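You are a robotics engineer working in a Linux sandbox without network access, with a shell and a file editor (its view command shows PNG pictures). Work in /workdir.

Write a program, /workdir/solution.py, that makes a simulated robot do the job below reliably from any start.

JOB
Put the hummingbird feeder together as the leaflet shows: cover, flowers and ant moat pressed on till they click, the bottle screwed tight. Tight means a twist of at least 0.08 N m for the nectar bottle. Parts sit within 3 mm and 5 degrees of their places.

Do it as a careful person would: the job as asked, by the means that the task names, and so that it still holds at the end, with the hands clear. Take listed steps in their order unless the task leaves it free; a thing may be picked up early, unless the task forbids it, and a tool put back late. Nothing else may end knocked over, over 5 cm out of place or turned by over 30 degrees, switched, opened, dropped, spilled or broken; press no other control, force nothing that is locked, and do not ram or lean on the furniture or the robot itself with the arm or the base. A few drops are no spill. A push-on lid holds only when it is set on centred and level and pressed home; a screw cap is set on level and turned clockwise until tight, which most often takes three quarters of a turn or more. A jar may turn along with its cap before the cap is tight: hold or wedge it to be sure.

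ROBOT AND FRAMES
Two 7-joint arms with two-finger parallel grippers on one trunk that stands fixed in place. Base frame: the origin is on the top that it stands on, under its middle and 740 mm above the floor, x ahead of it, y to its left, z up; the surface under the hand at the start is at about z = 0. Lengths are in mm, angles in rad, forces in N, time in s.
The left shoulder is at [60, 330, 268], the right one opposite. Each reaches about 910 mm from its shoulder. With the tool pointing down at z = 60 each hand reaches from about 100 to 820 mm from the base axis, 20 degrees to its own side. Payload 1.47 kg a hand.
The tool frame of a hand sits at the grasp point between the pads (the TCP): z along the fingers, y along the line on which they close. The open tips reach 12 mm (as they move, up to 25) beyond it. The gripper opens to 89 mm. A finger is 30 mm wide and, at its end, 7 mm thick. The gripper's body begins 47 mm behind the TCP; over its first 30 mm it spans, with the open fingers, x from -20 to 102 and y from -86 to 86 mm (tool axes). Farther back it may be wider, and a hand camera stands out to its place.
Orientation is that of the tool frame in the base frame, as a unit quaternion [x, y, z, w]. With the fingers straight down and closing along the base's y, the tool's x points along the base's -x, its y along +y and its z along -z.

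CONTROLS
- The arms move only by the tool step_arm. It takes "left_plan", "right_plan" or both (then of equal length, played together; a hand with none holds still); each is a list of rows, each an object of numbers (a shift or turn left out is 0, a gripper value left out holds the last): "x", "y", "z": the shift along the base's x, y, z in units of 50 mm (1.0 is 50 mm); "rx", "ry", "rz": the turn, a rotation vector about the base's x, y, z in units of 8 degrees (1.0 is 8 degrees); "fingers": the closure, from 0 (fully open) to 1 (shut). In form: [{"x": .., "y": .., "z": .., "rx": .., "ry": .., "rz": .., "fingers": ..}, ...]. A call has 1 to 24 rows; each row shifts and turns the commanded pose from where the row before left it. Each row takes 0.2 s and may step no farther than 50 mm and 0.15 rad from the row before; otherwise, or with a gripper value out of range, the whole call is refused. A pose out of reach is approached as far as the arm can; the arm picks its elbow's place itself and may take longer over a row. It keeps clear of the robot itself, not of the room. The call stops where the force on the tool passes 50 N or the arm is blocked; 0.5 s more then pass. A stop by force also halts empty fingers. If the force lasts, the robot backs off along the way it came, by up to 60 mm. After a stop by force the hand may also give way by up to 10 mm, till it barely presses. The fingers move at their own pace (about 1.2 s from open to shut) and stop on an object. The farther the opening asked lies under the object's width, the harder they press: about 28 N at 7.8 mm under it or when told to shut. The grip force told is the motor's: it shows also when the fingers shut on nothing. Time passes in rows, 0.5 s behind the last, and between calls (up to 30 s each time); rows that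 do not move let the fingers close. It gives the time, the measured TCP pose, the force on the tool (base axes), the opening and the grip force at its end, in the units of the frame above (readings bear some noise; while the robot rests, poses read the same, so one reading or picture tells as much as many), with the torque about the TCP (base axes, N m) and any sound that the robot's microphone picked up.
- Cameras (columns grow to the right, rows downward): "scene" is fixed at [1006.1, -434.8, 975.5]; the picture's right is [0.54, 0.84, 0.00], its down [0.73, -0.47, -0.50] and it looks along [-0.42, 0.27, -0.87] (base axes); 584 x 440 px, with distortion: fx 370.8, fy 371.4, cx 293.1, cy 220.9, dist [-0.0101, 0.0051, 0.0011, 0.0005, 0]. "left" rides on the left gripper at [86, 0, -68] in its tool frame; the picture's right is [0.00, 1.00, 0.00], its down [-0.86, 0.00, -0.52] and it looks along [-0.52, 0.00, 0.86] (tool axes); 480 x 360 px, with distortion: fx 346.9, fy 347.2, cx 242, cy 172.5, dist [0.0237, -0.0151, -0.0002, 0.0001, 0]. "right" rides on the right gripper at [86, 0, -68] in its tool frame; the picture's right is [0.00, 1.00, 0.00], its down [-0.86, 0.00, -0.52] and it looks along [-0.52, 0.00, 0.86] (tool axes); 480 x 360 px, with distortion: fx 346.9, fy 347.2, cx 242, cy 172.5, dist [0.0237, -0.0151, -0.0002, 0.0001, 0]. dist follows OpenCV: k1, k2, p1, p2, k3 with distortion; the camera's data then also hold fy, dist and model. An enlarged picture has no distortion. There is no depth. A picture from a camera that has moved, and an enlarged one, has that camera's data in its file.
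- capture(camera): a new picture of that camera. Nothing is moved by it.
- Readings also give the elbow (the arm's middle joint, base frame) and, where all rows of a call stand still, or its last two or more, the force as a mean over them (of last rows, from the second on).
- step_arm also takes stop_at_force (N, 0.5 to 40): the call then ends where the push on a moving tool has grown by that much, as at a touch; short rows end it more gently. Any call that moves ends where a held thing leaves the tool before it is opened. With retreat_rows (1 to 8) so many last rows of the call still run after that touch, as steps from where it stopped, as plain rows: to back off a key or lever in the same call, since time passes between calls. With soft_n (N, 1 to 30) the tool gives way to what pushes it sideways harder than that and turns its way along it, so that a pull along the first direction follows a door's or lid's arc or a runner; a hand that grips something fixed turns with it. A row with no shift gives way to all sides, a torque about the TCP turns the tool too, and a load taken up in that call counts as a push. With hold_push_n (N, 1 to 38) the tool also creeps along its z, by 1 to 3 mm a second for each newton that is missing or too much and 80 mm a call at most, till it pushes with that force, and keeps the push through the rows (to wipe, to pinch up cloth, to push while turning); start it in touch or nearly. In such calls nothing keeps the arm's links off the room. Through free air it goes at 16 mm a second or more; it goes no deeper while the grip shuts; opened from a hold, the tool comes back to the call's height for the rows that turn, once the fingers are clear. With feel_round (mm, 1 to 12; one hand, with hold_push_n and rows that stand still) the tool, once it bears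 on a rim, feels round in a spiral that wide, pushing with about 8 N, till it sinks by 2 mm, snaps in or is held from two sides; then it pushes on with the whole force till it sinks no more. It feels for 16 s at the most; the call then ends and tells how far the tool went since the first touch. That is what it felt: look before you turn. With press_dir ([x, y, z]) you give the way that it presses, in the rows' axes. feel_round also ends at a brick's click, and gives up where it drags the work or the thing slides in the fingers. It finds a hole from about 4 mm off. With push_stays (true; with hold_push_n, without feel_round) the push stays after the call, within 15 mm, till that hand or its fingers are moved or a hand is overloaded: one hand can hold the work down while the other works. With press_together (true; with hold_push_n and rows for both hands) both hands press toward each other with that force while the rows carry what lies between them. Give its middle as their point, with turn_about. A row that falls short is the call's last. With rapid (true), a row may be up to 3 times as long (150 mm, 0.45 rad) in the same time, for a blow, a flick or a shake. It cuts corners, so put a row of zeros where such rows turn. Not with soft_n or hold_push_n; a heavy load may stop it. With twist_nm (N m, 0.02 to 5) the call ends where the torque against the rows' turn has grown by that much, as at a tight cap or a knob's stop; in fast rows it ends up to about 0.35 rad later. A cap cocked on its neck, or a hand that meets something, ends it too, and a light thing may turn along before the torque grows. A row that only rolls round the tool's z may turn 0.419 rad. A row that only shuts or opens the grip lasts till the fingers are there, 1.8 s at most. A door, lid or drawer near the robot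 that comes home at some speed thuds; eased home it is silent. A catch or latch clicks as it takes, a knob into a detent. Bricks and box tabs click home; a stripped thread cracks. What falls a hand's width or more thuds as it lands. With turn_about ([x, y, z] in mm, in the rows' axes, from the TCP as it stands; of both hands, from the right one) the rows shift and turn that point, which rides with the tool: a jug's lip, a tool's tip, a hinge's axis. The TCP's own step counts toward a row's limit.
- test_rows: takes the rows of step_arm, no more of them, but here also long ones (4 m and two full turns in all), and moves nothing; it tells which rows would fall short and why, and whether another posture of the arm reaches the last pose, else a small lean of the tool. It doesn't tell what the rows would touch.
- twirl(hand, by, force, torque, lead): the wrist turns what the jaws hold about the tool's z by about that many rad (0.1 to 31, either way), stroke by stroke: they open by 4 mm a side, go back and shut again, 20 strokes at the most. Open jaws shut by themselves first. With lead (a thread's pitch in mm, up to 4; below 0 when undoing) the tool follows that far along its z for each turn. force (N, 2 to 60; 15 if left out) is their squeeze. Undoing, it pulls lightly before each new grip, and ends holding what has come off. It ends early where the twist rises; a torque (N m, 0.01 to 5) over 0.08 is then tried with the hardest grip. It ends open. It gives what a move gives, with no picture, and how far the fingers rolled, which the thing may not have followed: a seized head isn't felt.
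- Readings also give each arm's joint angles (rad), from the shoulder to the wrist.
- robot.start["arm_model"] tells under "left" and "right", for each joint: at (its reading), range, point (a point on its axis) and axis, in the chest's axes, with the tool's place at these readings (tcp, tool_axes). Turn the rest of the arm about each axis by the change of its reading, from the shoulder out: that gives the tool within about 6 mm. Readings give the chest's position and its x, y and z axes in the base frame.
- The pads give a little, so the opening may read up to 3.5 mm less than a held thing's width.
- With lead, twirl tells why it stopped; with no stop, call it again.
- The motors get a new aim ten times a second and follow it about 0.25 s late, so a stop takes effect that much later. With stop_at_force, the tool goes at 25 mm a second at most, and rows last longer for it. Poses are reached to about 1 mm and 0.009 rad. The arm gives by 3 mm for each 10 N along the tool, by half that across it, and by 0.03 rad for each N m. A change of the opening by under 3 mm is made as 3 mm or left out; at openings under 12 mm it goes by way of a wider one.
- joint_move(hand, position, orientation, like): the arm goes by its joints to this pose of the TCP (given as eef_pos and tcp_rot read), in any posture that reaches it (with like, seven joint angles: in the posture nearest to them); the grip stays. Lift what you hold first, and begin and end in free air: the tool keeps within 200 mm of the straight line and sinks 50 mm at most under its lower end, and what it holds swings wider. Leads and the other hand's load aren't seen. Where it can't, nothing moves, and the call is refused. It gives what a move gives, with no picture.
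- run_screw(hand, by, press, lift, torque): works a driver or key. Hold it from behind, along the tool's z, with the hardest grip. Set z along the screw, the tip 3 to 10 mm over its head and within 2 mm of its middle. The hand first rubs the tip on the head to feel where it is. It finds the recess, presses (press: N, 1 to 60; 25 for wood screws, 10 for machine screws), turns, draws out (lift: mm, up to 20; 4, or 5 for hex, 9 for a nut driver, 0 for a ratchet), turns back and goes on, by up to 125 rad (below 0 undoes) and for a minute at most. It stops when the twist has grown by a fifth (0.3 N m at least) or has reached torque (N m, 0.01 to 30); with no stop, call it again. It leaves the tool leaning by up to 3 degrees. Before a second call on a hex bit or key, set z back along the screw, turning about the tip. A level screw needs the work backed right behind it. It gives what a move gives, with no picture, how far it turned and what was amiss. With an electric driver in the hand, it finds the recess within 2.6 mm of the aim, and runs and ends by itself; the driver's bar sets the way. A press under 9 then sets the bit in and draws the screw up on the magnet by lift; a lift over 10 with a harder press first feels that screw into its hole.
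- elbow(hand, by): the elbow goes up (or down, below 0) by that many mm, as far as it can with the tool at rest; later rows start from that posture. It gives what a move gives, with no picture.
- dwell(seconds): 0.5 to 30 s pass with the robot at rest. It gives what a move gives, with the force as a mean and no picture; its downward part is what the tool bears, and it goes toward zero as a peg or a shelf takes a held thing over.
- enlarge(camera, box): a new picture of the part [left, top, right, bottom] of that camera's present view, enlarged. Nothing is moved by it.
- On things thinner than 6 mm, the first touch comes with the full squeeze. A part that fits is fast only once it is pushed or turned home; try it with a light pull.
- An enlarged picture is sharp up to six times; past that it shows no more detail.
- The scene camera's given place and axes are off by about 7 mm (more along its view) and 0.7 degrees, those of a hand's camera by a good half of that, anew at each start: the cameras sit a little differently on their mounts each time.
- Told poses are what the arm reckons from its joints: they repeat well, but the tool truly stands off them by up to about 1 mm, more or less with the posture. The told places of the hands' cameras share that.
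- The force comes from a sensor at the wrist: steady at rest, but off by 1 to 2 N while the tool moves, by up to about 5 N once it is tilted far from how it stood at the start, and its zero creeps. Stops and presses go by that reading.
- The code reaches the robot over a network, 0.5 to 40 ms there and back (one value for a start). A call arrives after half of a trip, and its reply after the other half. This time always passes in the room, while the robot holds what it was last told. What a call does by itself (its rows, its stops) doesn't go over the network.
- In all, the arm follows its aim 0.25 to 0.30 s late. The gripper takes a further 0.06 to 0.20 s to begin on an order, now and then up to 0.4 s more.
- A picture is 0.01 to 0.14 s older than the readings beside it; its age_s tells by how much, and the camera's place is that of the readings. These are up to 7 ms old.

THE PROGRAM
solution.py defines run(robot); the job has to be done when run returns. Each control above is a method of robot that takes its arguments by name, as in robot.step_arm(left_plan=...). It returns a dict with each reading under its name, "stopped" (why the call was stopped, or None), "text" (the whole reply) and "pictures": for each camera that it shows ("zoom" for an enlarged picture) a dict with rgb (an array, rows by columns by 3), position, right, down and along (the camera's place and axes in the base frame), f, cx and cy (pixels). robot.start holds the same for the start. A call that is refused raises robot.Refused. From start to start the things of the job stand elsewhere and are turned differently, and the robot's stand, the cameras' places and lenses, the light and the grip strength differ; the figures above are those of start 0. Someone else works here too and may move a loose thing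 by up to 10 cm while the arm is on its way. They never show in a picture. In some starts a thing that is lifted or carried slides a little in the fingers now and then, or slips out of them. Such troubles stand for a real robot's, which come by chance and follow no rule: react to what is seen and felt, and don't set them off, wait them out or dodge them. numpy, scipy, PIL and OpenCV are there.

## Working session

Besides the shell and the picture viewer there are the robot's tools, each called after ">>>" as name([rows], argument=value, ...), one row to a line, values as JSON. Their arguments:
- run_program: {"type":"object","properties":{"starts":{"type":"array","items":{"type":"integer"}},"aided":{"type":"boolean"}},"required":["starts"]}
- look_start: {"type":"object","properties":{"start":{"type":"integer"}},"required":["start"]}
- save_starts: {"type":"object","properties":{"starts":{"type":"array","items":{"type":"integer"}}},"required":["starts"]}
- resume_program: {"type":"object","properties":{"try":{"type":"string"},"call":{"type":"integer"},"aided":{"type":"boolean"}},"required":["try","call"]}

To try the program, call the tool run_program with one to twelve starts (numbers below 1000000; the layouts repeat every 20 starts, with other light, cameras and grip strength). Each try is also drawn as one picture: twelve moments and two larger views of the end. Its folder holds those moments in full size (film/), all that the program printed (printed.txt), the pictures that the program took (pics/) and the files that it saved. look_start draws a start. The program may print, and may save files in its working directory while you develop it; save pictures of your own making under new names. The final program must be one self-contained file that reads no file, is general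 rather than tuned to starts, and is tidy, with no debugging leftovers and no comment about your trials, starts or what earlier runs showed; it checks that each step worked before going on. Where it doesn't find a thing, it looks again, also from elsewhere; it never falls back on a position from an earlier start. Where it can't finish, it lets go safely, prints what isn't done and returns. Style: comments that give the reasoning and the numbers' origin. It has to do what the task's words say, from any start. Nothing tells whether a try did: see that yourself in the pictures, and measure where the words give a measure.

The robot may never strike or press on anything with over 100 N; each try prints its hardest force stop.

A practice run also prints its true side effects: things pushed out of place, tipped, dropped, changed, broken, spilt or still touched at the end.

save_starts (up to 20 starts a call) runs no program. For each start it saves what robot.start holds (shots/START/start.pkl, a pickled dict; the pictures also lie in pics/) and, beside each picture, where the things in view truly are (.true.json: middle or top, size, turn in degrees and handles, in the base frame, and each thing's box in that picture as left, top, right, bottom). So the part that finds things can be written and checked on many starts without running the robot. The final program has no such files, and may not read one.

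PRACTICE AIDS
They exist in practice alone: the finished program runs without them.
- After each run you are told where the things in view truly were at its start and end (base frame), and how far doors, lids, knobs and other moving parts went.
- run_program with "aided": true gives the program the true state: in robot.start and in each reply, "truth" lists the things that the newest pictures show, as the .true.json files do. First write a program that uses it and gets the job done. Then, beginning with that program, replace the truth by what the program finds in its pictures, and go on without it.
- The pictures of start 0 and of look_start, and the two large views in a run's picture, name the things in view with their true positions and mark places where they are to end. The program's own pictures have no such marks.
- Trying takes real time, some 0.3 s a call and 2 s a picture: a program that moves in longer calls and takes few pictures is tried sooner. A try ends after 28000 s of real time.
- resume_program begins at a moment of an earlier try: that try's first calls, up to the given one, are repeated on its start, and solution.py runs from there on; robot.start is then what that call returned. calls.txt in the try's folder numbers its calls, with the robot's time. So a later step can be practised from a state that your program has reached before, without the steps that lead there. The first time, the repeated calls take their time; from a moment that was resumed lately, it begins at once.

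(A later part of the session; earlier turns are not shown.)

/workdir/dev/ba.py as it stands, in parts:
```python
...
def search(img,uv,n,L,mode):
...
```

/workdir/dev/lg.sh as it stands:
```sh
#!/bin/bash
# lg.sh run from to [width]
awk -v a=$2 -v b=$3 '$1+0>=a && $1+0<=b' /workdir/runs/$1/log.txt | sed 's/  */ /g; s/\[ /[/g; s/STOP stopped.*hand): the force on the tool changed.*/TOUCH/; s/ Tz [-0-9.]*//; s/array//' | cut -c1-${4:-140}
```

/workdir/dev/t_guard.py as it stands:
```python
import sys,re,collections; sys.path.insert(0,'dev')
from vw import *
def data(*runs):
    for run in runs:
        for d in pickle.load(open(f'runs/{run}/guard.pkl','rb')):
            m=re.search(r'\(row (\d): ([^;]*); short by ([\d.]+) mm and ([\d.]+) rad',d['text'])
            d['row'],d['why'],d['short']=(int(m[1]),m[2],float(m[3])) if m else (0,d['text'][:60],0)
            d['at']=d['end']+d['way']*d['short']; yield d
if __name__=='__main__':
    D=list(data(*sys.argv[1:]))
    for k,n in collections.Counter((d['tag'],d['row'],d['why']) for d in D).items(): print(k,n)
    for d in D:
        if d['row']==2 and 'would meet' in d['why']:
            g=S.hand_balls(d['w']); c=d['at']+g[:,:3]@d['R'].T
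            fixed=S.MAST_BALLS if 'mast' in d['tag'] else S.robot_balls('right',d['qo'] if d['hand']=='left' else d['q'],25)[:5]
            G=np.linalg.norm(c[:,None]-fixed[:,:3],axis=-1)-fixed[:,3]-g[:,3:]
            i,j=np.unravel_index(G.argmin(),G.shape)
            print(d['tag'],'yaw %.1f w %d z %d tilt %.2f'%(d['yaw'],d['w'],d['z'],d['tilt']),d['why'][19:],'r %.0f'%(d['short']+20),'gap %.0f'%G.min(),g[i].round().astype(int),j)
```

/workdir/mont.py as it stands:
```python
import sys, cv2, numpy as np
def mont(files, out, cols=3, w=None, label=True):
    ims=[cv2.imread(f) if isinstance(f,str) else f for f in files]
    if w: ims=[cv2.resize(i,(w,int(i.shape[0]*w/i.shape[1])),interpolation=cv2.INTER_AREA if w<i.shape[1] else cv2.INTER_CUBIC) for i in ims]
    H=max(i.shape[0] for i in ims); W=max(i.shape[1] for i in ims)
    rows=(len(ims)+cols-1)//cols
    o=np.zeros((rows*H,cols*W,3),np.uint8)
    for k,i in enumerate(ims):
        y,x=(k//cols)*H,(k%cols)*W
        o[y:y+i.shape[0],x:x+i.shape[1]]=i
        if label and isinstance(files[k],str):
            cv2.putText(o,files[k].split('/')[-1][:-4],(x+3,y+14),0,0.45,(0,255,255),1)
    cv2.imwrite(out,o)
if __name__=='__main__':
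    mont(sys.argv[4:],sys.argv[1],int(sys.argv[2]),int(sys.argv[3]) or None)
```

```bash
cd /workdir
dev/lg.sh 017_start9 126 150 150; python3 mont.py v/a.png 3 480 runs/017_start9/ov/04[1-7]_* runs/017_start9/ov/05[01]_*; ls runs/017_start9/ov | sed -n 20,34p | tr '\n' ' '
```

```text
127.0 #114 line<lift<pick l [298.5 555.3 93. ] tilt 0 F [-0.1 -0.1 -0.3] w 13.9 q7 1.00 
127.0 HAND flower v41 d [0.6 0.1 0. ] [0.1 -0.1 -0.6] share 0.99 err [-1.1 -0.1 -0.3] tilt 1 
129.8 #116 leg<reach<carry l [269.7 330.1 557.8] tilt 0 F [0. 0.1 0. ] w 13.6 q7 2.10 
131.9 #117 leg<reach<carry l [455.4 -117.4 116.5] tilt 0 F [0. 0.1 0.1] w 13.6 q7 1.50 
131.9 HAND flower v42 d [-0. -0.5 -7.7] [-0.1 6.8 -1. ] share 0.75 err [0.6 0.3 9.3] tilt 0 
131.9 SEE track cover v43 [416.3 -135.7 44.8] tilt 0.0 low 29.8 share 0.98 err [0.3 0.3 -0.2] tilt 0 
133.0 #120 line<lower<insert l [455. -120. 97.6] tilt 6 F [0.1 0.5 0. ] w 13.6 q7 1.41 
133.8 #121 line<lower<insert l [454. -120.4 87.9] tilt 7 F [-0.4 0.1 0.5] w 13.6 q7 1.39 
134.8 dwell [0.1, 0.3, 0.1] [-0.2, 0.0, -0.2]
135.9 #123 feel<lower<insert l [453.7 -120.9 87.4] tilt 7 F [-0.4 0.2 0.4] w 13.6 q7 1.39 TOUCH
136.6 #124 line<lower<insert l [453.1 -120.1 95. ] tilt 7 F [-0.4 -0.1 0. ] w 13.6 q7 1.39 
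137.7 dwell [-0.4, 0.0, 0.1] [-0.1, 0.0, -0.2]
138.4 #126 line<lower<insert l [454.3 -120.7 108.8] tilt 6 F [-0.3 -0.1 -0.6] w 13.6 q7 1.41 
138.4 HAND flower v44 d [8.9 -0.2 -1.8] [-0.3 3.8 -0.3] share 0.59 err [-6.5 -7.3 10.7] tilt 5 
138.4 SEE track cover v45 [416.4 -135. 44.8] tilt 0.0 low 29.7 share 0.99 err [-0.6 0. -0.2] tilt 0 
139.7 #129 line<lower<insert l [459.4 -113.2 97.5] tilt 11 F [-0.4 0. 0. ] w 13.6 q7 1.35 
140.4 #130 line<lower<insert l [460.3 -113.8 94.2] tilt 11 F [-1.9 2. 9.4] w 13.6 q7 1.36 
141.5 dwell [-1.9, 2.0, 9.1] [0.0, -0.1, -0.3]
142.4 #132 feel<lower<insert l [460.8 -113.1 94.4] tilt 11 F [-0.6 0.5 1.3] w 13.6 q7 1.36 TOUCH
143.3 #133 line<lower<insert l [459.4 -113.4 102.1] tilt 11 F [-0.2 -0.2 0. ] w 13.6 q7 1.36 
144.4 dwell [-0.2, 0.2, 0.0] [0.0, -0.1, -0.3]
145.2 #135 feel<lower<insert l [461. -112.8 94.7] tilt 11 F [-0.1 0.3 0.3] w 13.6 q7 1.36 
146.2 #136 push<press<click_in l [463.3 -114.1 93.9] tilt 11 F [-1.5 2.6 11.1] w 13.6 q7 1.35 12 
147.2 #137 push<press<click_in l [464.9 -114. 94.1] tilt 11 F [-0.8 4.4 16.3] w 13.6 q7 1.35 19 
148.1 #138 push<press<click_in l [467.5 -114.9 91.3] tilt 11 F [2.1 3. 18.8] w 13.6 q7 1.34 26 
149.1 #139 push<press<click_in l [464.3 -114.3 77.1] tilt 11 F [0.3 2.8 23.6] w 13.6 q7 1.35 32 
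040_confirm_flower.jpg 041_hand_flower.jpg 042_hand_flower.jpg 043_track_cover.jpg 044_hand_flower.jpg 045_track_cover.jpg 046_track_cover.jpg 047_identify_cover.jpg 048_track_cover.jpg 049_identify_flower.jpg 050_confirm_flower.jpg 051_hand_flower.jpg 052_hand_flower.jpg 053_track_cover.jpg 054_identify_flower.jpg 
```

View /workdir/v/a.png

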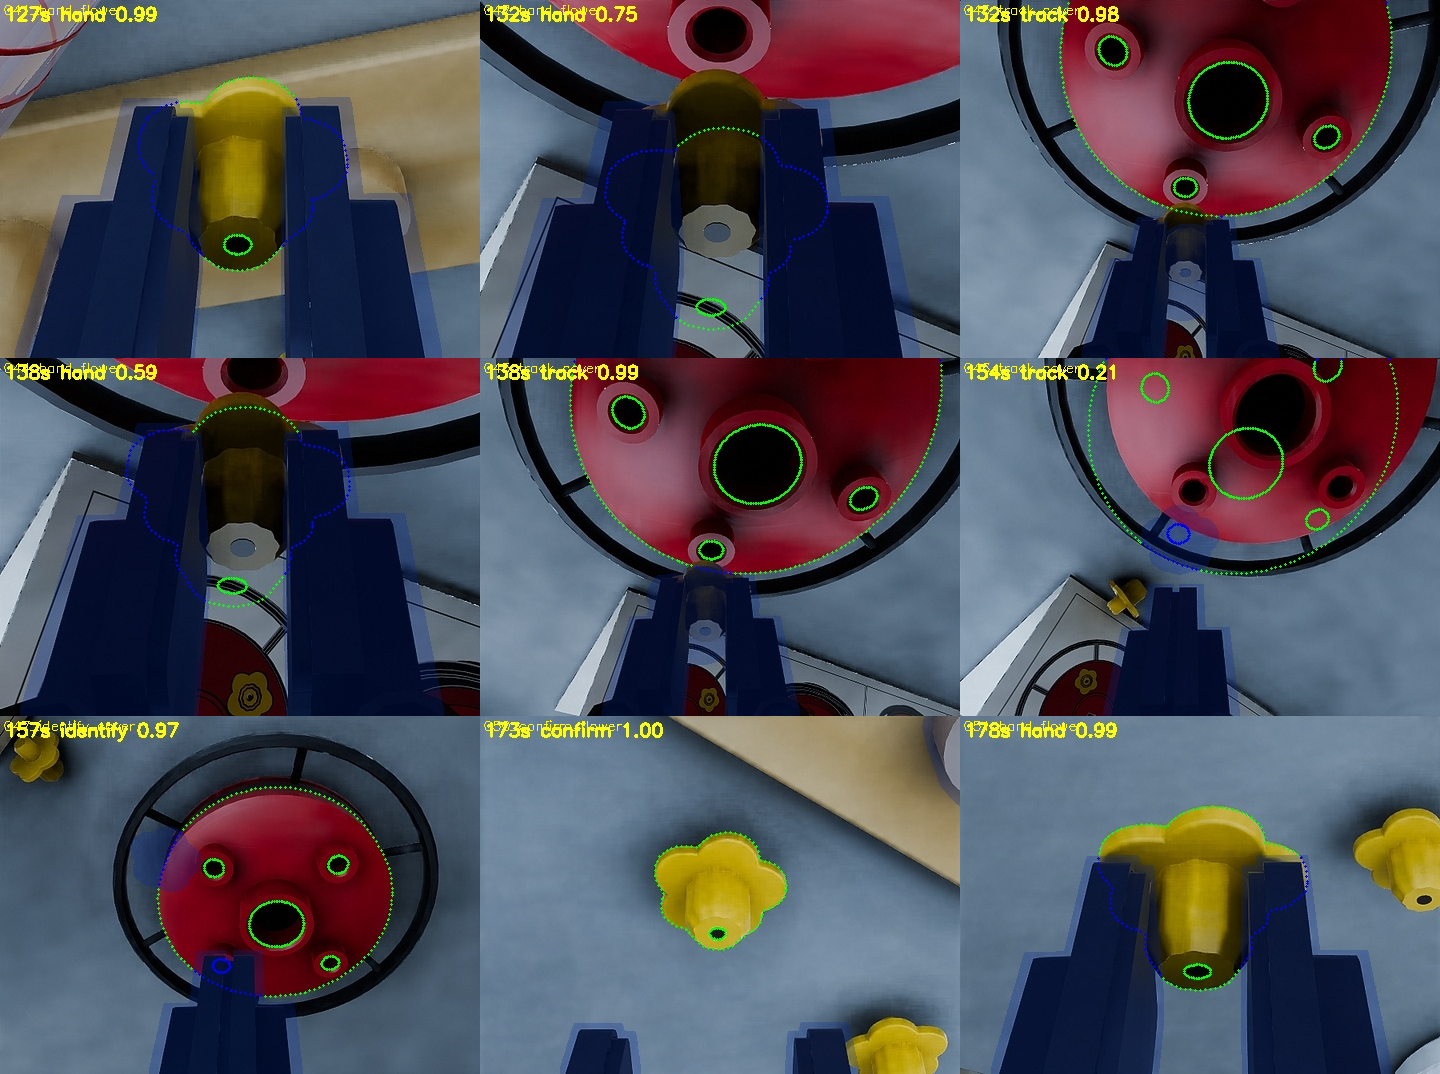

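```bash
cd /workdir && python3 - <<'E'
import re,glob,numpy as np
n=0
for f in sorted(glob.glob('runs/017_*/log.txt')):
    g=None
    for l in open(f):
        m=re.search(r"PLAN \w+ \('\w+', 'grip (\d+)",l)
        if m: g=m[1]
        m=re.search(r'HAND (\w+) (v\d+) d \[(.*?)\] \[(.*?)\] share ([\d.]+) err \[(.*?)\]',l)
        if m:
            n+=1; d,r,e=(np.array(m[i].split(),float) for i in (3,4,6)); s=float(m[5])
            if np.linalg.norm(d)>2 or s<0.8 or np.linalg.norm(e)>3 or abs(r).max()>4: print(f[9:-8],l[:5],m[1],'g'+g,m[2],d,r,s,'err',e)
print(n)
E
grep -h "PLAN flower (" runs/017_*/log.txt | grep -o "grip [0-9]*" | sort | uniq -c | sort -rn | tr '\n' ' '
```

```text
start10 169.2 flower g1 v53 [-1.1  0.   0.7] [-0.  -0.1  0.1] 0.76 err [-0.1  0.3 -1.3]
start10 221.0 bottle g1 v62 [2.5 0.1 1.1] [ 0.   0.8 -0.3] 1.0 err [ 0.6 -0.1 -1.2]
start10 233.4 bottle g1 v65 [3.7 0.3 1.5] [ 0.2  5.5 -0.3] 0.99 err [ 0.1 -0.1 -0.7]
start10 312.1 moat g0 v69 [-1.8  0.   1. ] [-0.  -0.2  0.1] 1.0 err [-0.9 -0.5 -1.2]
start11  58.0 ring g0 v24 [-1.3 -1.1  2.2] [ 0.9 -4.2 -0.5] 1.0 err [-1.4 -0.1 -1. ]
start11  60.0 ring g0 v25 [ 1.  -0.6  1.3] [ 0.1 -0.6  0.1] 1.0 err [-0.1  3.  -0. ]
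start11 148.8 cover g2 v34 [-0.7 -0.2  0.2] [-0.  -0.1  0.1] 0.99 err [-2.6  1.  -1.2]
start11 197.3 flower g0 v44 [-1.  -0.2  0.4] [-0.  -0.3 -0. ] 0.84 err [-2.4  1.  -1.6]
start11 229.6 flower g1 v50 [-0.2  0.  -0.4] [ 0.  -0.1  0.1] 0.58 err [ 0.6  1.  -0.1]
start11 277.5 bottle g0 v59 [-0.5 -0.1  0.1] [ 0.3 -5.1 -0.4] 0.98 err [ 0.8 -0.5 -1.4]
start11 357.2 moat g0 v65 [-1.6 -0.2  1.4] [ 0.1  0.2 -0. ] 0.97 err [-1.1  0.2 -1.3]
start11 359.6 moat g0 v66 [-1.8 -0.1  1.7] [ 0.1  0.2 -0. ] 0.97 err [-0.8  0.2 -1.6]
start11 367.1 moat g0 v68 [-1.8 -0.1  1.6] [ 0.  -0.3 -0. ] 0.98 err [-0.5  0.1 -2. ]
start11 374.1 moat g0 v70 [-1.8 -0.1  1.4] [ 0.  -1.3 -0. ] 0.96 err [-0.7 -0.2 -1.1]
start12 169.2 flower g3 v47 [-1.1  0.1  0.3] [ 0.  -0.6  0. ] 0.72 err [-0.8 -0.1 -0.7]
start12 174.2 flower g3 v48 [ 0.   0.2 -1.1] [-0.  -0.5  0. ] 0.75 err [-2.4  0.8  0.9]
start13 105.7 ring g1 v33 [-0.9  1.  -0.4] [ 1.4 -6.3 -1.6] 0.76 err [-3.9 -1.8 11.1]
start13 108.1 ring g1 v34 [4.7 0.4 2.2] [-1.6  8.1  1.7] 0.9 err [-0.7 -0.2  6.4]
start13 115.9 ring g1 v36 [0.4 0.6 0.7] [ 1.1 -1.7 -2.5] 0.92 err [ 0.2 -1.1 -4.6]
start13 291.7 flower g5 v72 [-0.1  0.3  0.9] [-0.1  0.   0.8] 0.65 err [-0.6 -0.1 -0.4]
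start14  68.4 ring g0 v27 [-2.2 -0.3 -0. ] [ 0.   0.4 -0. ] 1.0 err [ 0.4 -0.5 -0.2]
start14  69.9 ring g0 v28 [-2.2 -0.3  0. ] [0.  0.3 0. ] 1.0 err [ 0.8  0.  -0.5]
start14 373.3 moat g3 v92 [ 0.2  0.1 -0.8] [-0.1 -5.5 -0.3] 0.97 err [ 1.8  0.5 -0.1]
start14 409.4 moat g4 v98 [ 1.1  0.1 -0. ] [ 0.  -0.1 -0. ] 0.71 err [ 0.6 -1.1 -1.1]
start15 162.3 flower g3 v48 [-1.3  0.2  0.5] [-0.1  0.2  0.9] 0.73 err [ 0.7  0.6 -0.1]
start15 207.5 flower g0 v59 [ 0.7  0.  -0.9] [-0.   0.2  0.2] 0.78 err [-0.2 -0.5  0.3]
start15 280.9 flower g11 v69 [ 0.1 -0.3  1. ] [ 0.  -0.3  0.1] 0.78 err [ 1.2  0.1 -0.3]
start16  70.5 ring g0 v28 [-2.4 -0.3 -0.1] [ 0.   0.4 -0. ] 1.0 err [-0.2 -0.7 -0.8]
start16  72.9 ring g0 v29 [-2.1 -0.3 -0.1] [ 0.   0.5 -0. ] 0.87 err [-0.  -0.3 -1. ]
start16 316.3 flower g8 v71 [-0.  -0.3  0.4] [ 0.1 -0.2 -0.9] 0.68 err [-2.1  0.5 -0.6]
start17  76.8 ring g0 v27 [-2.1 -0.3 -0.2] [0.  0.4 0. ] 1.0 err [ 0.1 -0.5 -0.1]
start17  78.7 ring g0 v28 [-2.  -0.3 -0.1] [0.  0.4 0. ] 1.0 err [ 0.1 -0.7 -0.1]
start17 101.5 cover g0 v35 [1.3 0.  1.3] [-0.1  0.   5. ] 0.94 err [ 0.3 -0.6  0.1]
start19 183.6 flower g1 v50 [-0.2 -0.2 -0. ] [ 0.1 -0.  -0.7] 0.68 err [-0.4 -0.6  0.3]
start19 219.4 flower g4 v57 [ 0.9 -0.4 -1.1] [-0.7  6.   0.3] 0.88 err [-0.5  2.4  1.1]
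start19 223.4 flower g4 v58 [ 1.7 -0.5 -1.8] [-0.4  5.8  0.7] 0.86 err [-0.5  0.5  2.5]
start19 230.1 flower g4 v60 [ 1.7 -0.5 -1.9] [0.  5.6 1.2] 0.88 err [-0.3  0.3  2.8]
start19 237.6 flower g4 v62 [ 1.7 -0.5 -1.9] [-0.   5.6  1.1] 0.89 err [-0.3  0.8  2.5]
start19 244.2 flower g4 v64 [ 1.9 -0.5 -2. ] [0.1 5.7 1.1] 0.88 err [0.5 0.9 3.4]
start19 250.8 flower g4 v66 [ 1.6 -0.5 -2. ] [0.4 5.3 2.3] 0.9 err [0.1 0.7 3.3]
start8 158.9 flower g11 v46 [-0.1  0.1  1. ] [-0.  -0.5 -0.4] 0.72 err [-0.3  1.4 -1.4]
start8 202.2 flower g0 v54 [-0.4  0.   0. ] [-0.   0.   0.2] 0.7 err [-0.4  0.1 -0. ]
start9  72.1 ring g0 v29 [-2.1 -0.3  0.3] [0.  0.3 0. ] 1.0 err [ 0.7 -1.  -0.8]
start9  73.5 ring g0 v30 [-2.  -0.3  0.2] [0.  0.2 0.2] 0.96 err [-0.4 -0.9 -1.2]
start9 131.9 flower g0 v42 [-0.  -0.5 -7.7] [-0.1  6.8 -1. ] 0.75 err [0.6 0.3 9.3]
start9 138.4 flower g0 v44 [ 8.9 -0.2 -1.8] [-0.3  3.8 -0.3] 0.59 err [-6.5 -7.3 10.7]
start9 212.0 flower g3 v57 [-0.2  0.3 -0.3] [-0.1  0.5  1. ] 0.72 err [ 0.1 -0.1 -0.5]
213
     26 grip 0      17 grip 6      17 grip 1       3 grip 5       3 grip 3       2 grip 4       2 grip 21       2 grip 14       2 grip 11       2 grip 10       1 grip 9       1 grip 8       1 grip 20 
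```

```bash
cd /workdir && for s in 8 10 11 13 15 17 18 19; do echo "== $s"; cut -c1-130 runs/017_start$s/printed.txt; done; grep -B1 "fingers met" runs/017_start1[139]/log.txt | grep feel | sed 's/  */ /g' | cut -c10-170
```

```text
== 8
344 The feeder is assembled.
== 10
327 The feeder is assembled.
== 11
106 the cover: the right hand finds no way there
117 the cover: the fingers met something on their way to the cover
402 The feeder is assembled.
== 13
75 the ring: the fingers met something on their way to the ring
90 the ring: the fingers missed the ring
228 the flowers: the fingers met something on their way to the flower
240 the flowers: the fingers met something on their way to the flower
277 the flowers: the flower is no longer as it was
464 The feeder is assembled.
== 15
97 the cover: the right arm was stopped: stopped (right hand): the held thing left the tool; the commanded pose is now the measure
117 the cover: the right arm was stopped: stopped (right hand): the held thing left the tool; the commanded pose is now the measur
236 the flowers: the fingers met something on their way to the flower
247 the flowers: the fingers met something on their way to the flower
255 the flowers: the fingers met something on their way to the flower
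452 the ant moat: the left arm was stopped: stopped in row 2 (left hand): the held thing left the tool; the commanded pose is now 
459 The feeder is assembled.
== 17
208 the flowers: the flower is no longer as it was
377 The feeder is assembled.
== 18
342 The feeder is assembled.
== 19
204 the flowers: the fingers met something on their way to the flower
396 The feeder is assembled.
start11/log.txt-117.2 #95 feel<pick<bring r [ 21.1 147.5 49.6] tilt 23 F [-0.1 -0.2 1.2] Tz 0.0 w 50.1 q7 1.40 STOP stopped in row 2 (right hand): the force on t
start13/log.txt- 75.2 #63 feel<pick<bring l [209.1 22.1 35.8] tilt 0 F [-0.2 0.1 1.4] Tz 0.0 w 18.8 q7 0.60 STOP stopped in row 2 (left hand): the force on the t
start13/log.txt-227.9 #200 feel<pick<move l [290.5 406.1 33.5] tilt 39 F [-0.7 -1.2 1.8] Tz -0.04 w 41.2 q7 0.29 STOP stopped in row 2 (left hand): the force on 
start13/log.txt-240.5 #208 feel<pick<move l [290.5 406.9 33.3] tilt 39 F [-0.7 -0.9 2. ] Tz -0.02 w 41.2 q7 0.30 STOP stopped in row 2 (left hand): the force on 
start19/log.txt-203.5 #178 feel<pick<bring l [232.3 535.1 51.8] tilt 27 F [ 0.2 -0.7 1. ] Tz -0.02 w 24.8 q7 2.83 STOP stopped in row 2 (left hand): the force on
```

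```bash
cd /workdir && dev/lg.sh 017_start13 66 122 130 | grep -v "park"; python3 mont.py v/a.png 3 480 runs/017_start13/ov/02[6-9]_* runs/017_start13/ov/03[0-4]_*
```

```text
 66.1 #54 line<release<put_down l [341. 168.8 102.9] tilt 1 F [0.2 0. 0.4] w 22.0 q7 -0.50 
 67.2 #55 leg<reach<aim l [372.6 224.9 154.9] tilt 1 F [-0.1 0. 0.1] w 22.0 q7 -0.33 
 67.2 SEE identify basin v24 [340.2 224.9 19.1] tilt 0.0 low -0.1 share 0.99 err [0.2 0.9 -0.9] tilt 0 
 68.9 #57 leg<reach<aim l [301.3 8.6 175. ] tilt 16 F [-0.4 -0.2 0.4] w 22.0 q7 0.19 
 68.9 SEE identify ring v25 [295.2 10.5 8.8] tilt 0.0 low -0.4 share 1.00 err [0.2 0.5 -1.2] tilt 0 
 68.9 PLAN ring ('left', 'grip 0', ([340.2, 224.9, 18.4]), 0.0, True) cpu 0.2
 70.5 #59 fingers<pick<bring l [301. 9.3 175. ] tilt 16 F [-0.4 -0.2 0.5] w 18.8 q7 0.19 
 71.8 #60 leg<reach<pick l [208.7 15. 85.6] tilt 0 F [-0.1 -0.1 0.3] w 18.8 q7 0.52 
 71.8 SEE confirm ring v26 [294.5 10.2 8.9] tilt 0.1 low -0.3 share 0.96 err [-0.5 0.2 -1.1] tilt 0 
 72.6 #62 line<pick<bring l [209.8 22.5 77.7] tilt 0 F [-0.2 0.1 0.4] w 18.8 q7 0.61 
 75.2 #63 feel<pick<bring l [209.1 22.1 35.8] tilt 0 F [-0.2 0.1 1.4] w 18.8 q7 0.60 TOUCH
 75.2 PRINT the ring: the fingers met something on their way to the ring
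 78.6 #64 feel<recover<persist l [208.4 22.5 105.9] tilt 0 F [-0.1 0.1 0.3] w 18.8 q7 0.62 
 80.5 #65 leg<reach<aim l [254.8 -13.6 168.5] tilt 1 F [0. 0.2 0.6] w 18.8 q7 1.58 
 80.5 SEE identify ring v27 [252.6 -11.6 7.1] tilt 5.4 low -8.0 share 0.74 err [5.6 4.4 -2.9] tilt 0 
 80.5 SEE identify cover v28 [255. -195.9 15. ] tilt 0.0 low 0.0 share 0.15 err [-1. 1.1 0. ] tilt 0 LOW
 80.5 PLAN ring ('left', 'grip 2', ([340.2, 224.9, 18.4]), 0.0, True) cpu 0.3
 82.1 #68 fingers<pick<bring l [254.7 -13.5 168.4] tilt 1 F [-0.1 0.2 0.5] w 18.8 q7 1.58 
 83.9 #69 leg<reach<pick l [174.1 18.4 89.7] tilt 24 F [0. -0.7 0.4] w 18.8 q7 1.18 
 83.9 SEE confirm ring v29 [247.5 -17. 15.2] tilt 5.3 low 0.1 share 0.92 err [0.5 -1. 5.2] tilt 0 
 84.8 #71 line<pick<bring l [166.3 5.9 88.8] tilt 24 F [-0.4 -0.4 0.7] w 18.8 q7 1.14 
 87.1 #72 feel<pick<bring l [163.1 -12. 47.6] tilt 24 F [-0.3 -0.5 0.7] w 18.8 q7 1.59 
 88.3 #73 fingers<pick<bring l [163.2 -12.1 47.6] tilt 24 F [-0.3 -0.4 0.7] w 0.0 q7 1.59 
 89.5 #74 fingers<pick<bring l [163.1 -12.1 47.5] tilt 24 F [-0.1 -0.3 0.7] w 18.8 q7 1.59 
 89.5 PRINT the ring: the fingers missed the ring
 92.8 #75 feel<recover<persist l [168.5 16.3 111.6] tilt 24 F [-0.3 -0.5 0.5] w 18.8 q7 0.99 
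 96.5 #76 leg<reach<aim l [288.1 6.3 175.5] tilt 1 F [0. 0.4 0.4] w 18.8 q7 -1.50 
 96.5 SEE identify ring v30 [248. -15.1 8.6] tilt 0.1 low -0.5 share 1.00 err [1. 0.9 -1.4] tilt 0 
 96.5 SEE identify cover v31 [258.2 -193.2 14.8] tilt 0.1 low -0.3 share 0.98 err [2.2 3.8 -0.2] tilt 0 
 96.5 PLAN ring ('left', 'grip 1', ([340.2, 224.9, 18.4]), 0.0, True) cpu 0.2
 98.0 #79 fingers<pick<bring l [288.2 5.7 175. ] tilt 2 F [0.1 0.4 0.2] w 18.8 q7 -1.50 
100.2 #80 leg<reach<pick l [306. -82.8 86.9] tilt 20 F [0.2 -0.3 0.5] w 18.8 q7 -1.05 
100.2 SEE confirm ring v32 [248.7 -14.8 9. ] tilt 0.2 low -0.2 share 1.00 err [1.7 1.2 -1. ] tilt 0 
101.0 #82 line<pick<bring l [302.9 -83.2 77. ] tilt 20 F [0.1 -0.3 0.4] w 18.8 q7 -1.05 
103.4 #83 feel<pick<bring l [291.5 -90.2 35.8] tilt 20 F [0. -0.3 0.5] w 18.8 q7 -1.02 
104.5 #84 fingers<pick<bring l [291.4 -90.2 35.8] tilt 20 F [0. -0.3 0.6] w 6.8 q7 -1.02 
105.7 #85 line<lift<pick l [291.4 -90.2 91. ] tilt 20 F [0. -0.2 0.3] w 6.0 q7 -1.10 
105.7 HAND ring v33 d [-0.9 1. -0.4] [1.4 -6.3 -1.6] share 0.76 err [-3.9 -1.8 11.1] tilt 4 
108.1 #87 leg<reach<carry l [373.8 146.4 101.3] tilt 14 F [0.1 -0.3 0.3] w 6.0 q7 -0.65 
108.1 HAND ring v34 d [4.7 0.4 2.2] [-1.6 8.1 1.7] share 0.90 err [-0.7 -0.2 6.4] tilt 10 
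108.1 SEE track basin v35 [341. 224.7 19.2] tilt 0.0 low 0.0 share 0.87 err [1. 0.7 -0.8] tilt 0 
109.5 #90 line<lower<insert l [376.6 145.1 86.9] tilt 28 F [0.3 -0.4 0.4] w 6.0 q7 -0.52 
110.3 #91 line<lower<insert l [378. 145.7 79.1] tilt 28 F [0. -0.3 0.2] w 6.0 q7 -0.50 
111.3 dwell [0.1, -0.4, 0.2] [-0.2, 1.3, 0.7]
113.1 #93 feel<lower<insert l [377.3 145.1 58.8] tilt 28 F [-0.1 -0.5 0.1] w 6.0 q7 -0.48 TOUCH
113.9 #94 line<lower<insert l [376.9 145. 67.3] tilt 28 F [0.1 -0.3 -0.1] w 6.0 q7 -0.49 
114.9 dwell [0.2, -0.3, -0.2] [0.0, 0.2, 0.4]
115.9 #96 line<lower<insert l [377.6 145.8 98.8] tilt 29 F [-0.3 -0.3 0. ] w 6.0 q7 -0.54 
115.9 HAND ring v36 d [0.4 0.6 0.7] [1.1 -1.7 -2.5] share 0.92 err [0.2 -1.1 -4.6] tilt 6 
115.9 SEE track basin v37 [342.4 226.4 19.4] tilt 0.1 low 0.1 share 0.84 err [1.4 0.4 -0.6] tilt 0 
117.0 #99 line<lower<insert l [378. 148.5 91.6] tilt 26 F [0.3 -0.7 0.2] w 6.0 q7 -0.50 
117.9 #100 line<lower<insert l [378.2 148.7 83.4] tilt 26 F [0.1 -0.5 -0.2] w 6.0 q7 -0.49 
118.9 dwell [0.1, -0.7, 0.2] [0.0, 0.1, 0.5]
120.5 #102 feel<lower<insert l [378.3 148.3 58.6] tilt 27 F [-0.4 -1.2 2.3] w 6.0 q7 -0.45 
121.7 #103 fingers<release<lay_ring l [378.6 148.3 57.5] tilt 27 F [-0.1 -0.4 0.5] w 18.8 q7 -0.45 
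```

View /workdir/v/a.png

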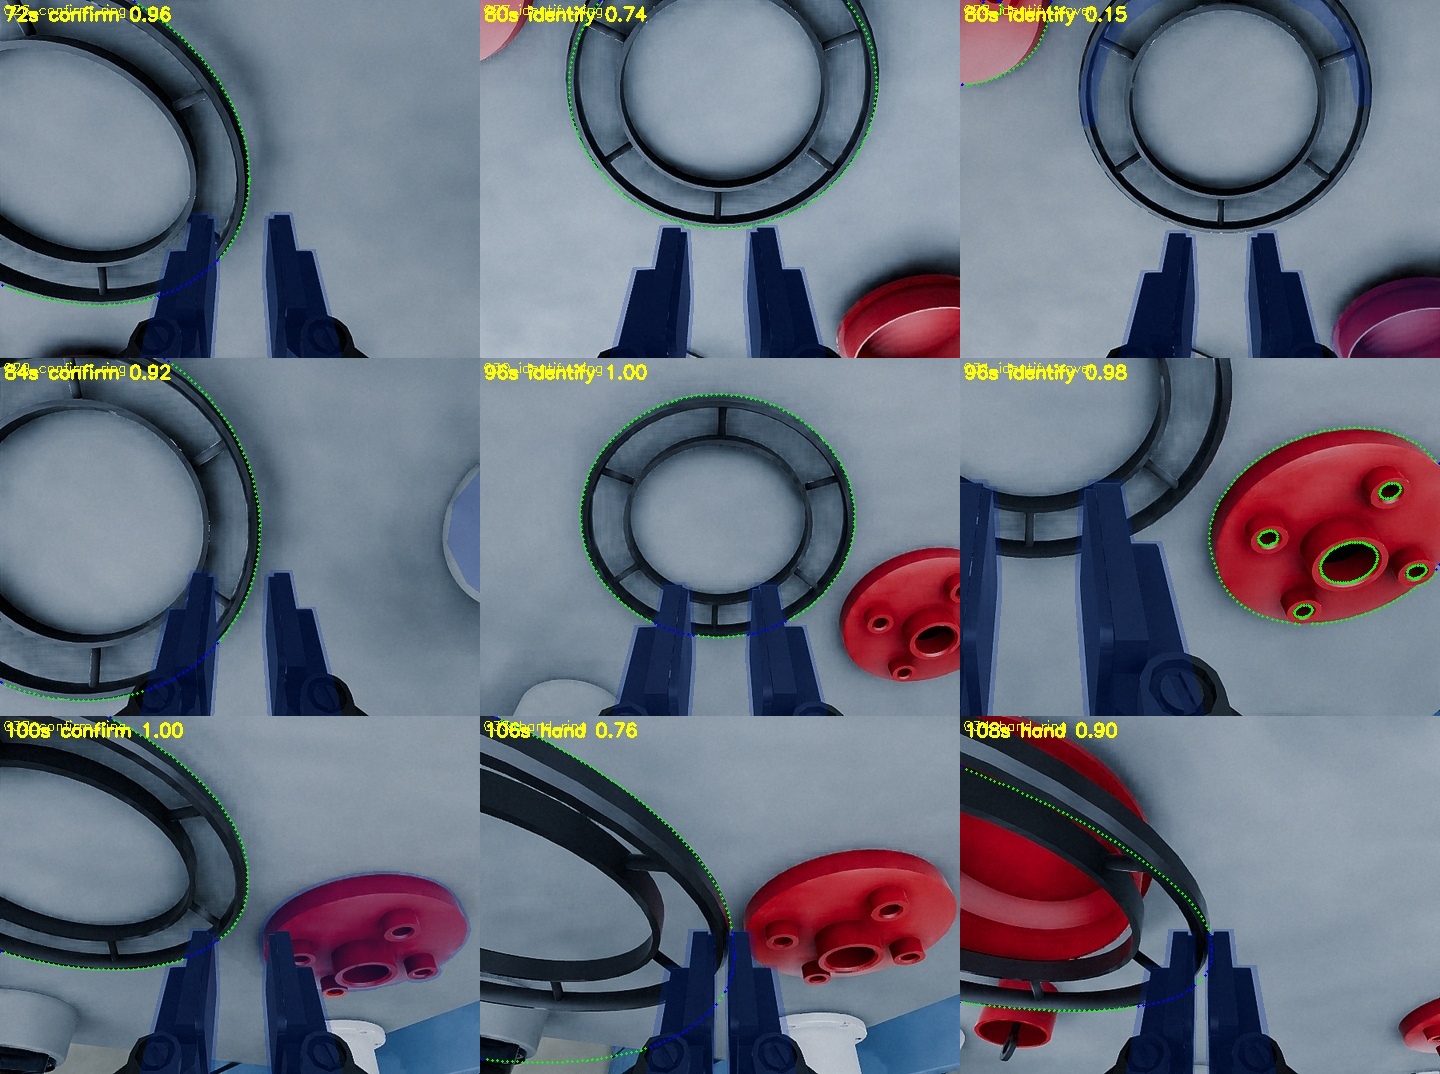

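```bash
cd /workdir && dev/lg.sh 017_start13 219 262 130 | grep -E "SEE|PLAN|feel|HAND|fingers<pick"; echo; dev/lg.sh 017_start19 195 262 130 | grep -E "SEE [ic]|PLAN|feel|HAND|push"; echo;  dev/lg.sh 017_start11 98 150 150 | grep -vE "park"
```

```text
220.2 SEE identify flower v60 [277.2 396.6 11.1] tilt 123.8 low 0.0 share 0.90 err [0.2 0.6 0.1] tilt 124 
220.2 PLAN flower None cpu 0.2
220.2 PLAN flower ('left', 'grip 10', ([250., 105., 0.]), 0.9, False) cpu 0.4
222.7 #196 fingers<pick<move l [301.4 410.1 96.2] tilt 13 F [-0.4 -0.2 0.2] w 41.6 q7 -0.15 
224.0 SEE confirm flower v61 [278.6 396.8 11.4] tilt 123.7 low -0.4 share 0.86 err [1.6 0.8 0.4] tilt 124 
227.9 #200 feel<pick<move l [290.5 406.1 33.5] tilt 39 F [-0.7 -1.2 1.8] w 41.2 q7 0.29 TOUCH
231.3 #201 feel<recover<persist l [326.9 431.7 88.2] tilt 39 F [-0.4 -0.7 0.8] w 41.6 q7 0.28 
232.8 SEE identify flower v62 [277.1 395.7 11.1] tilt 123.7 low 0.1 share 0.87 err [0.1 -0.3 0.1] tilt 124 
232.8 PLAN flower None cpu 0.3
232.8 PLAN flower ('left', 'grip 10', ([250., 105., 0.]), 0.9, False) cpu 0.7
235.2 #204 fingers<pick<move l [302.9 383. 96. ] tilt 13 F [-0.1 0.4 0.1] w 41.6 q7 0.52 
236.6 SEE confirm flower v63 [279.3 397.1 11.4] tilt 123.5 low -0.3 share 0.82 err [2.3 1.1 0.4] tilt 124 
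240.5 #208 feel<pick<move l [290.5 406.9 33.3] tilt 39 F [-0.7 -0.9 2. ] w 41.2 q7 0.30 TOUCH
243.9 #209 feel<recover<persist l [327.3 431.9 87.6] tilt 39 F [-0.5 -0.6 0.6] w 41.6 q7 0.29 
247.4 SEE identify flower v64 [275.6 395.9 11.5] tilt 124.2 low -0.2 share 0.85 err [-1.4 -0.1 0.5] tilt 124 
247.4 PLAN flower None cpu 0.3
247.4 PLAN flower ('left', 'grip 14', ([250., 105., 0.]), 0.9, False) cpu 0.7
249.9 #212 fingers<pick<move l [287.7 411.2 98.9] tilt 16 F [-0.2 -0.2 0.5] w 41.6 q7 2.66 
252.9 SEE confirm flower v65 [278.2 396.3 11.6] tilt 124.2 low -0.0 share 0.96 err [1.2 0.3 0.6] tilt 124 
256.1 #216 feel<pick<move l [277. 401.7 35.1] tilt 13 F [-0.3 -0.2 0.5] w 41.6 q7 0.73 
257.5 #217 fingers<pick<move l [277. 402. 35.4] tilt 13 F [-0.2 0. 1. ] w 27.6 q7 0.73 
258.5 HAND flower v66 d [-1.2 0.2 0.3] [-0. 0.5 0.1] share 0.93 err [0.3 -0. -0.5] tilt 124 

200.1 SEE confirm flower v54 [234. 513.5 24.3] tilt 41.5 low 11.9 share 0.99 err [-0. 0.5 0.3] tilt 41 
203.5 #178 feel<pick<bring l [232.3 535.1 51.8] tilt 27 F [0.2 -0.7 1. ] w 24.8 q7 2.83 TOUCH
206.9 #179 feel<recover<persist l [229.1 566.8 115.1] tilt 27 F [0.3 -0.8 0.9] w 24.8 q7 2.75 
208.3 SEE identify flower v55 [234.1 512.8 24.4] tilt 41.8 low 12.0 share 0.89 err [0.1 -0.2 0.4] tilt 41 
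208.3 PLAN flower ('left', 'grip 4', ([364.2, 212.1, 45. ]), 0.0, True) cpu 0.3
213.8 SEE confirm flower v56 [234.2 513.1 24.2] tilt 41.8 low 11.7 share 0.96 err [0.2 0.1 0.2] tilt 41 
217.2 #186 feel<pick<bring l [232.2 531.1 48.5] tilt 16 F [0.1 -0.2 0.8] w 24.8 q7 -0.00 
219.4 HAND flower v57 d [0.9 -0.4 -1.1] [-0.7 6. 0.3] share 0.88 err [-0.5 2.4 1.1] tilt 39 
223.4 HAND flower v58 d [1.7 -0.5 -1.8] [-0.4 5.8 0.7] share 0.86 err [-0.5 0.5 2.5] tilt 4 
227.5 #196 feel<lower<insert l [367.4 211.5 97.5] tilt 23 F [-0.4 0.6 0.6] w 14.0 q7 -1.85 TOUCH
230.1 HAND flower v60 d [1.7 -0.5 -1.9] [0. 5.6 1.2] share 0.88 err [-0.3 0.3 2.8] tilt 3 
234.9 #205 feel<lower<insert l [368.3 212.3 96.8] tilt 23 F [-0.1 1. 0.1] w 14.0 q7 -1.86 TOUCH
237.6 HAND flower v62 d [1.7 -0.5 -1.9] [-0. 5.6 1.1] share 0.89 err [-0.3 0.8 2.5] tilt 4 
241.6 #214 feel<lower<insert l [371.3 210.7 97. ] tilt 23 F [-0.3 0.6 0.2] w 14.0 q7 -1.87 TOUCH
244.2 HAND flower v64 d [1.9 -0.5 -2. ] [0.1 5.7 1.1] share 0.88 err [0.5 0.9 3.4] tilt 4 
248.2 #223 feel<lower<insert l [369.1 209.6 97.4] tilt 23 F [0.1 0.7 0.3] w 13.5 q7 -1.86 TOUCH
250.8 HAND flower v66 d [1.6 -0.5 -2. ] [0.4 5.3 2.3] share 0.90 err [0.1 0.7 3.3] tilt 2 
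255.1 #232 feel<lower<insert l [371.1 212.5 88.7] tilt 23 F [-0.6 0.6 -0.4] w 13.5 q7 -1.89 TOUCH
256.0 #233 push<press<click_in l [371.6 212.2 88.4] tilt 23 F [0.3 0.6 1.7] w 13.5 q7 -1.90 1.5 
260.5 SEE identify bottle v68 [210.1 616. 39. ] tilt 90.0 low 11.9 share 0.96 err [0.1 -1. -0. ] tilt 90 
260.5 PLAN bottle None cpu 0.1
260.5 PLAN bottle ('left', 'grip 2', ([250., 0., 0.]), None, False) cpu 0.4

 98.5 #81 leg<reach<pick r [0.6 135.9 86.3] tilt 2 F [-0.2 0.2 0. ] w 50.1 q7 -1.46 
 98.5 REFUSED joint_move leg<reach<pick it found no way there; nothing moved
 99.4 #82 leg<leg<reach r [8. 143.5 90.7] tilt 1 F [-0.3 0. 0. ] w 50.1 q7 -1.45 
 99.4 REFUSED joint_move leg<leg<reach it found no way there; nothing moved
 99.4 REFUSED joint_move leg<leg<leg it found no way there; nothing moved
101.8 #83 leg<reach<pick r [2.6 137.4 86.2] tilt 2 F [0. -0.1 0. ] w 50.1 q7 -0.04 
101.8 REFUSED joint_move leg<reach<pick it found no way there; nothing moved
101.8 REFUSED joint_move leg<leg<reach it found no way there; nothing moved
102.7 #84 leg<leg<leg r [5.3 141.6 89. ] tilt 1 F [-0.3 -0.3 0.2] w 50.1 q7 -0.01 
102.7 REFUSED joint_move leg<leg<leg it found no way there; nothing moved
105.3 #85 leg<reach<pick r [3.1 136.8 86.7] tilt 2 F [-0.1 0.3 0. ] w 50.1 q7 1.50 
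105.3 REFUSED joint_move leg<reach<pick it found no way there; nothing moved
106.2 #86 leg<leg<reach r [8.9 143.5 90.1] tilt 1 F [-0.1 -0.5 0.4] w 50.1 q7 1.59 
106.2 REFUSED joint_move leg<leg<reach it found no way there; nothing moved
106.2 REFUSED joint_move leg<leg<leg it found no way there; nothing moved
106.2 PRINT the cover: the right hand finds no way there
108.0 #87 feel<recover<persist r [7.8 143.7 113.6] tilt 1 F [-0.3 0. 0. ] w 50.1 q7 1.60 right hand out of reach, approached as far as the arm can: ro
108.0 REFUSED joint_move leg<reach<aim it found no way there; nothing moved
108.0 REFUSED joint_move leg<leg<reach it found no way there; nothing moved
109.0 #88 leg<leg<leg r [11. 141.1 127.8] tilt 1 F [-0.7 0.1 -0.4] w 50.1 q7 1.73 
109.0 REFUSED joint_move leg<leg<leg it found no way there; nothing moved
110.3 #89 leg<reach<aim r [43.1 133.8 150.2] tilt 1 F [-0.2 0. -0.2] w 50.1 q7 2.15 
110.3 SEE identify cover v29 [18.1 148.5 14.7] tilt 0.0 low -0.4 share 0.98 err [0.1 0.5 -0.3] tilt 0 
110.3 PLAN cover ('right', 'grip 1', ([422.8, 137.3, 30. ]), 0.0, True) cpu 0.4
112.0 #91 fingers<pick<bring r [43.1 133.8 150.2] tilt 1 F [-0.4 -0.1 0. ] w 50.1 q7 2.15 
113.7 #92 leg<reach<pick r [38. 136.3 93.3] tilt 23 F [0. 0.2 0.3] w 50.1 q7 1.49 
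113.7 SEE confirm cover v30 [17.8 148.6 14.6] tilt 0.1 low -0.5 share 0.99 err [-0.2 0.6 -0.4] tilt 0 
114.7 #94 line<pick<bring r [34.2 138.2 84.1] tilt 23 F [0.2 -0.3 0.2] w 50.1 q7 1.47 
117.2 #95 feel<pick<bring r [21.1 147.5 49.6] tilt 23 F [-0.1 -0.2 1.2] w 50.1 q7 1.40 TOUCH
117.2 PRINT the cover: the fingers met something on their way to the cover
120.6 #96 feel<recover<persist r [45.2 131.5 113.4] tilt 23 F [-0.1 0. 0. ] w 50.1 q7 1.52 
121.6 #97 leg<reach<aim r [37.4 137.1 93.4] tilt 23 F [-0.3 -0.2 0.3] w 50.1 q7 1.49 
126.2 #98 leg<reach<aim r [-10.9 132.5 150. ] tilt 1 F [-0.1 0.1 0. ] w 50.1 q7 -1.96 
126.2 SEE identify cover v31 [15.7 148.3 14.7] tilt 0.0 low -0.3 share 0.98 err [-1.3 -1.7 -0.3] tilt 0 
126.2 PLAN cover ('right', 'grip 2', ([422.8, 137.3, 30. ]), 0.0, True) cpu 0.3
127.7 #100 fingers<pick<bring r [-11.2 132.5 149.9] tilt 1 F [-0.2 0. 0.2] w 50.1 q7 -1.96 
132.5 #101 leg<reach<pick r [37.6 136.4 93.3] tilt 23 F [-0.2 0.1 0.4] w 50.1 q7 1.49 
137.0 #102 leg<reach<pick r [37.5 142.1 93.4] tilt 23 F [-0.2 -0.1 0.2] w 50.1 q7 -1.83 
137.0 SEE confirm cover v32 [14.9 149.2 14.7] tilt 0.0 low -0.3 share 1.00 err [-2.1 -0.8 -0.3] tilt 0 
137.9 #104 line<pick<bring r [34.1 143.3 84.1] tilt 23 F [-0.1 0. 0.4] w 50.1 q7 -1.87 
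140.3 #105 feel<pick<bring r [16.4 149.4 43. ] tilt 23 F [-0.3 -0.2 0.2] w 50.1 q7 -1.90 
141.7 #106 fingers<pick<bring r [16.7 149.4 42.9] tilt 23 F [0.1 -0.1 0.5] w 37.6 q7 -1.90 
142.7 #107 line<lift<pick r [16.5 148.3 97.7] tilt 23 F [0. -0.1 -0.5] w 37.6 q7 -1.79 
142.7 HAND cover v33 d [-0.8 -0.2 0.3] [0. -0. 0.1] share 0.99 err [-2.1 -0.6 -1.3] tilt 0 
146.4 #109 leg<reach<carry r [314.4 -26.1 218.9] tilt 0 F [-0.1 0.1 -0.6] w 37.6 q7 -1.97 
148.8 #110 leg<reach<carry r [422.8 136.5 107.4] tilt 23 F [0.1 0.1 -0.3] w 37.6 q7 -1.55 
148.8 HAND cover v34 d [-0.7 -0.2 0.2] [-0. -0.1 0.1] share 0.99 err [-2.6 1. -1.2] tilt 0 
148.8 SEE track ring v35 [419.4 136. 27.2] tilt 0.0 low 18.1 share 0.98 err [-2.6 1. -0.8] tilt 0 
149.9 #113 line<lower<insert r [420.4 134.2 95.4] tilt 23 F [0. 0.1 -0.3] w 37.6 q7 -1.57 
```

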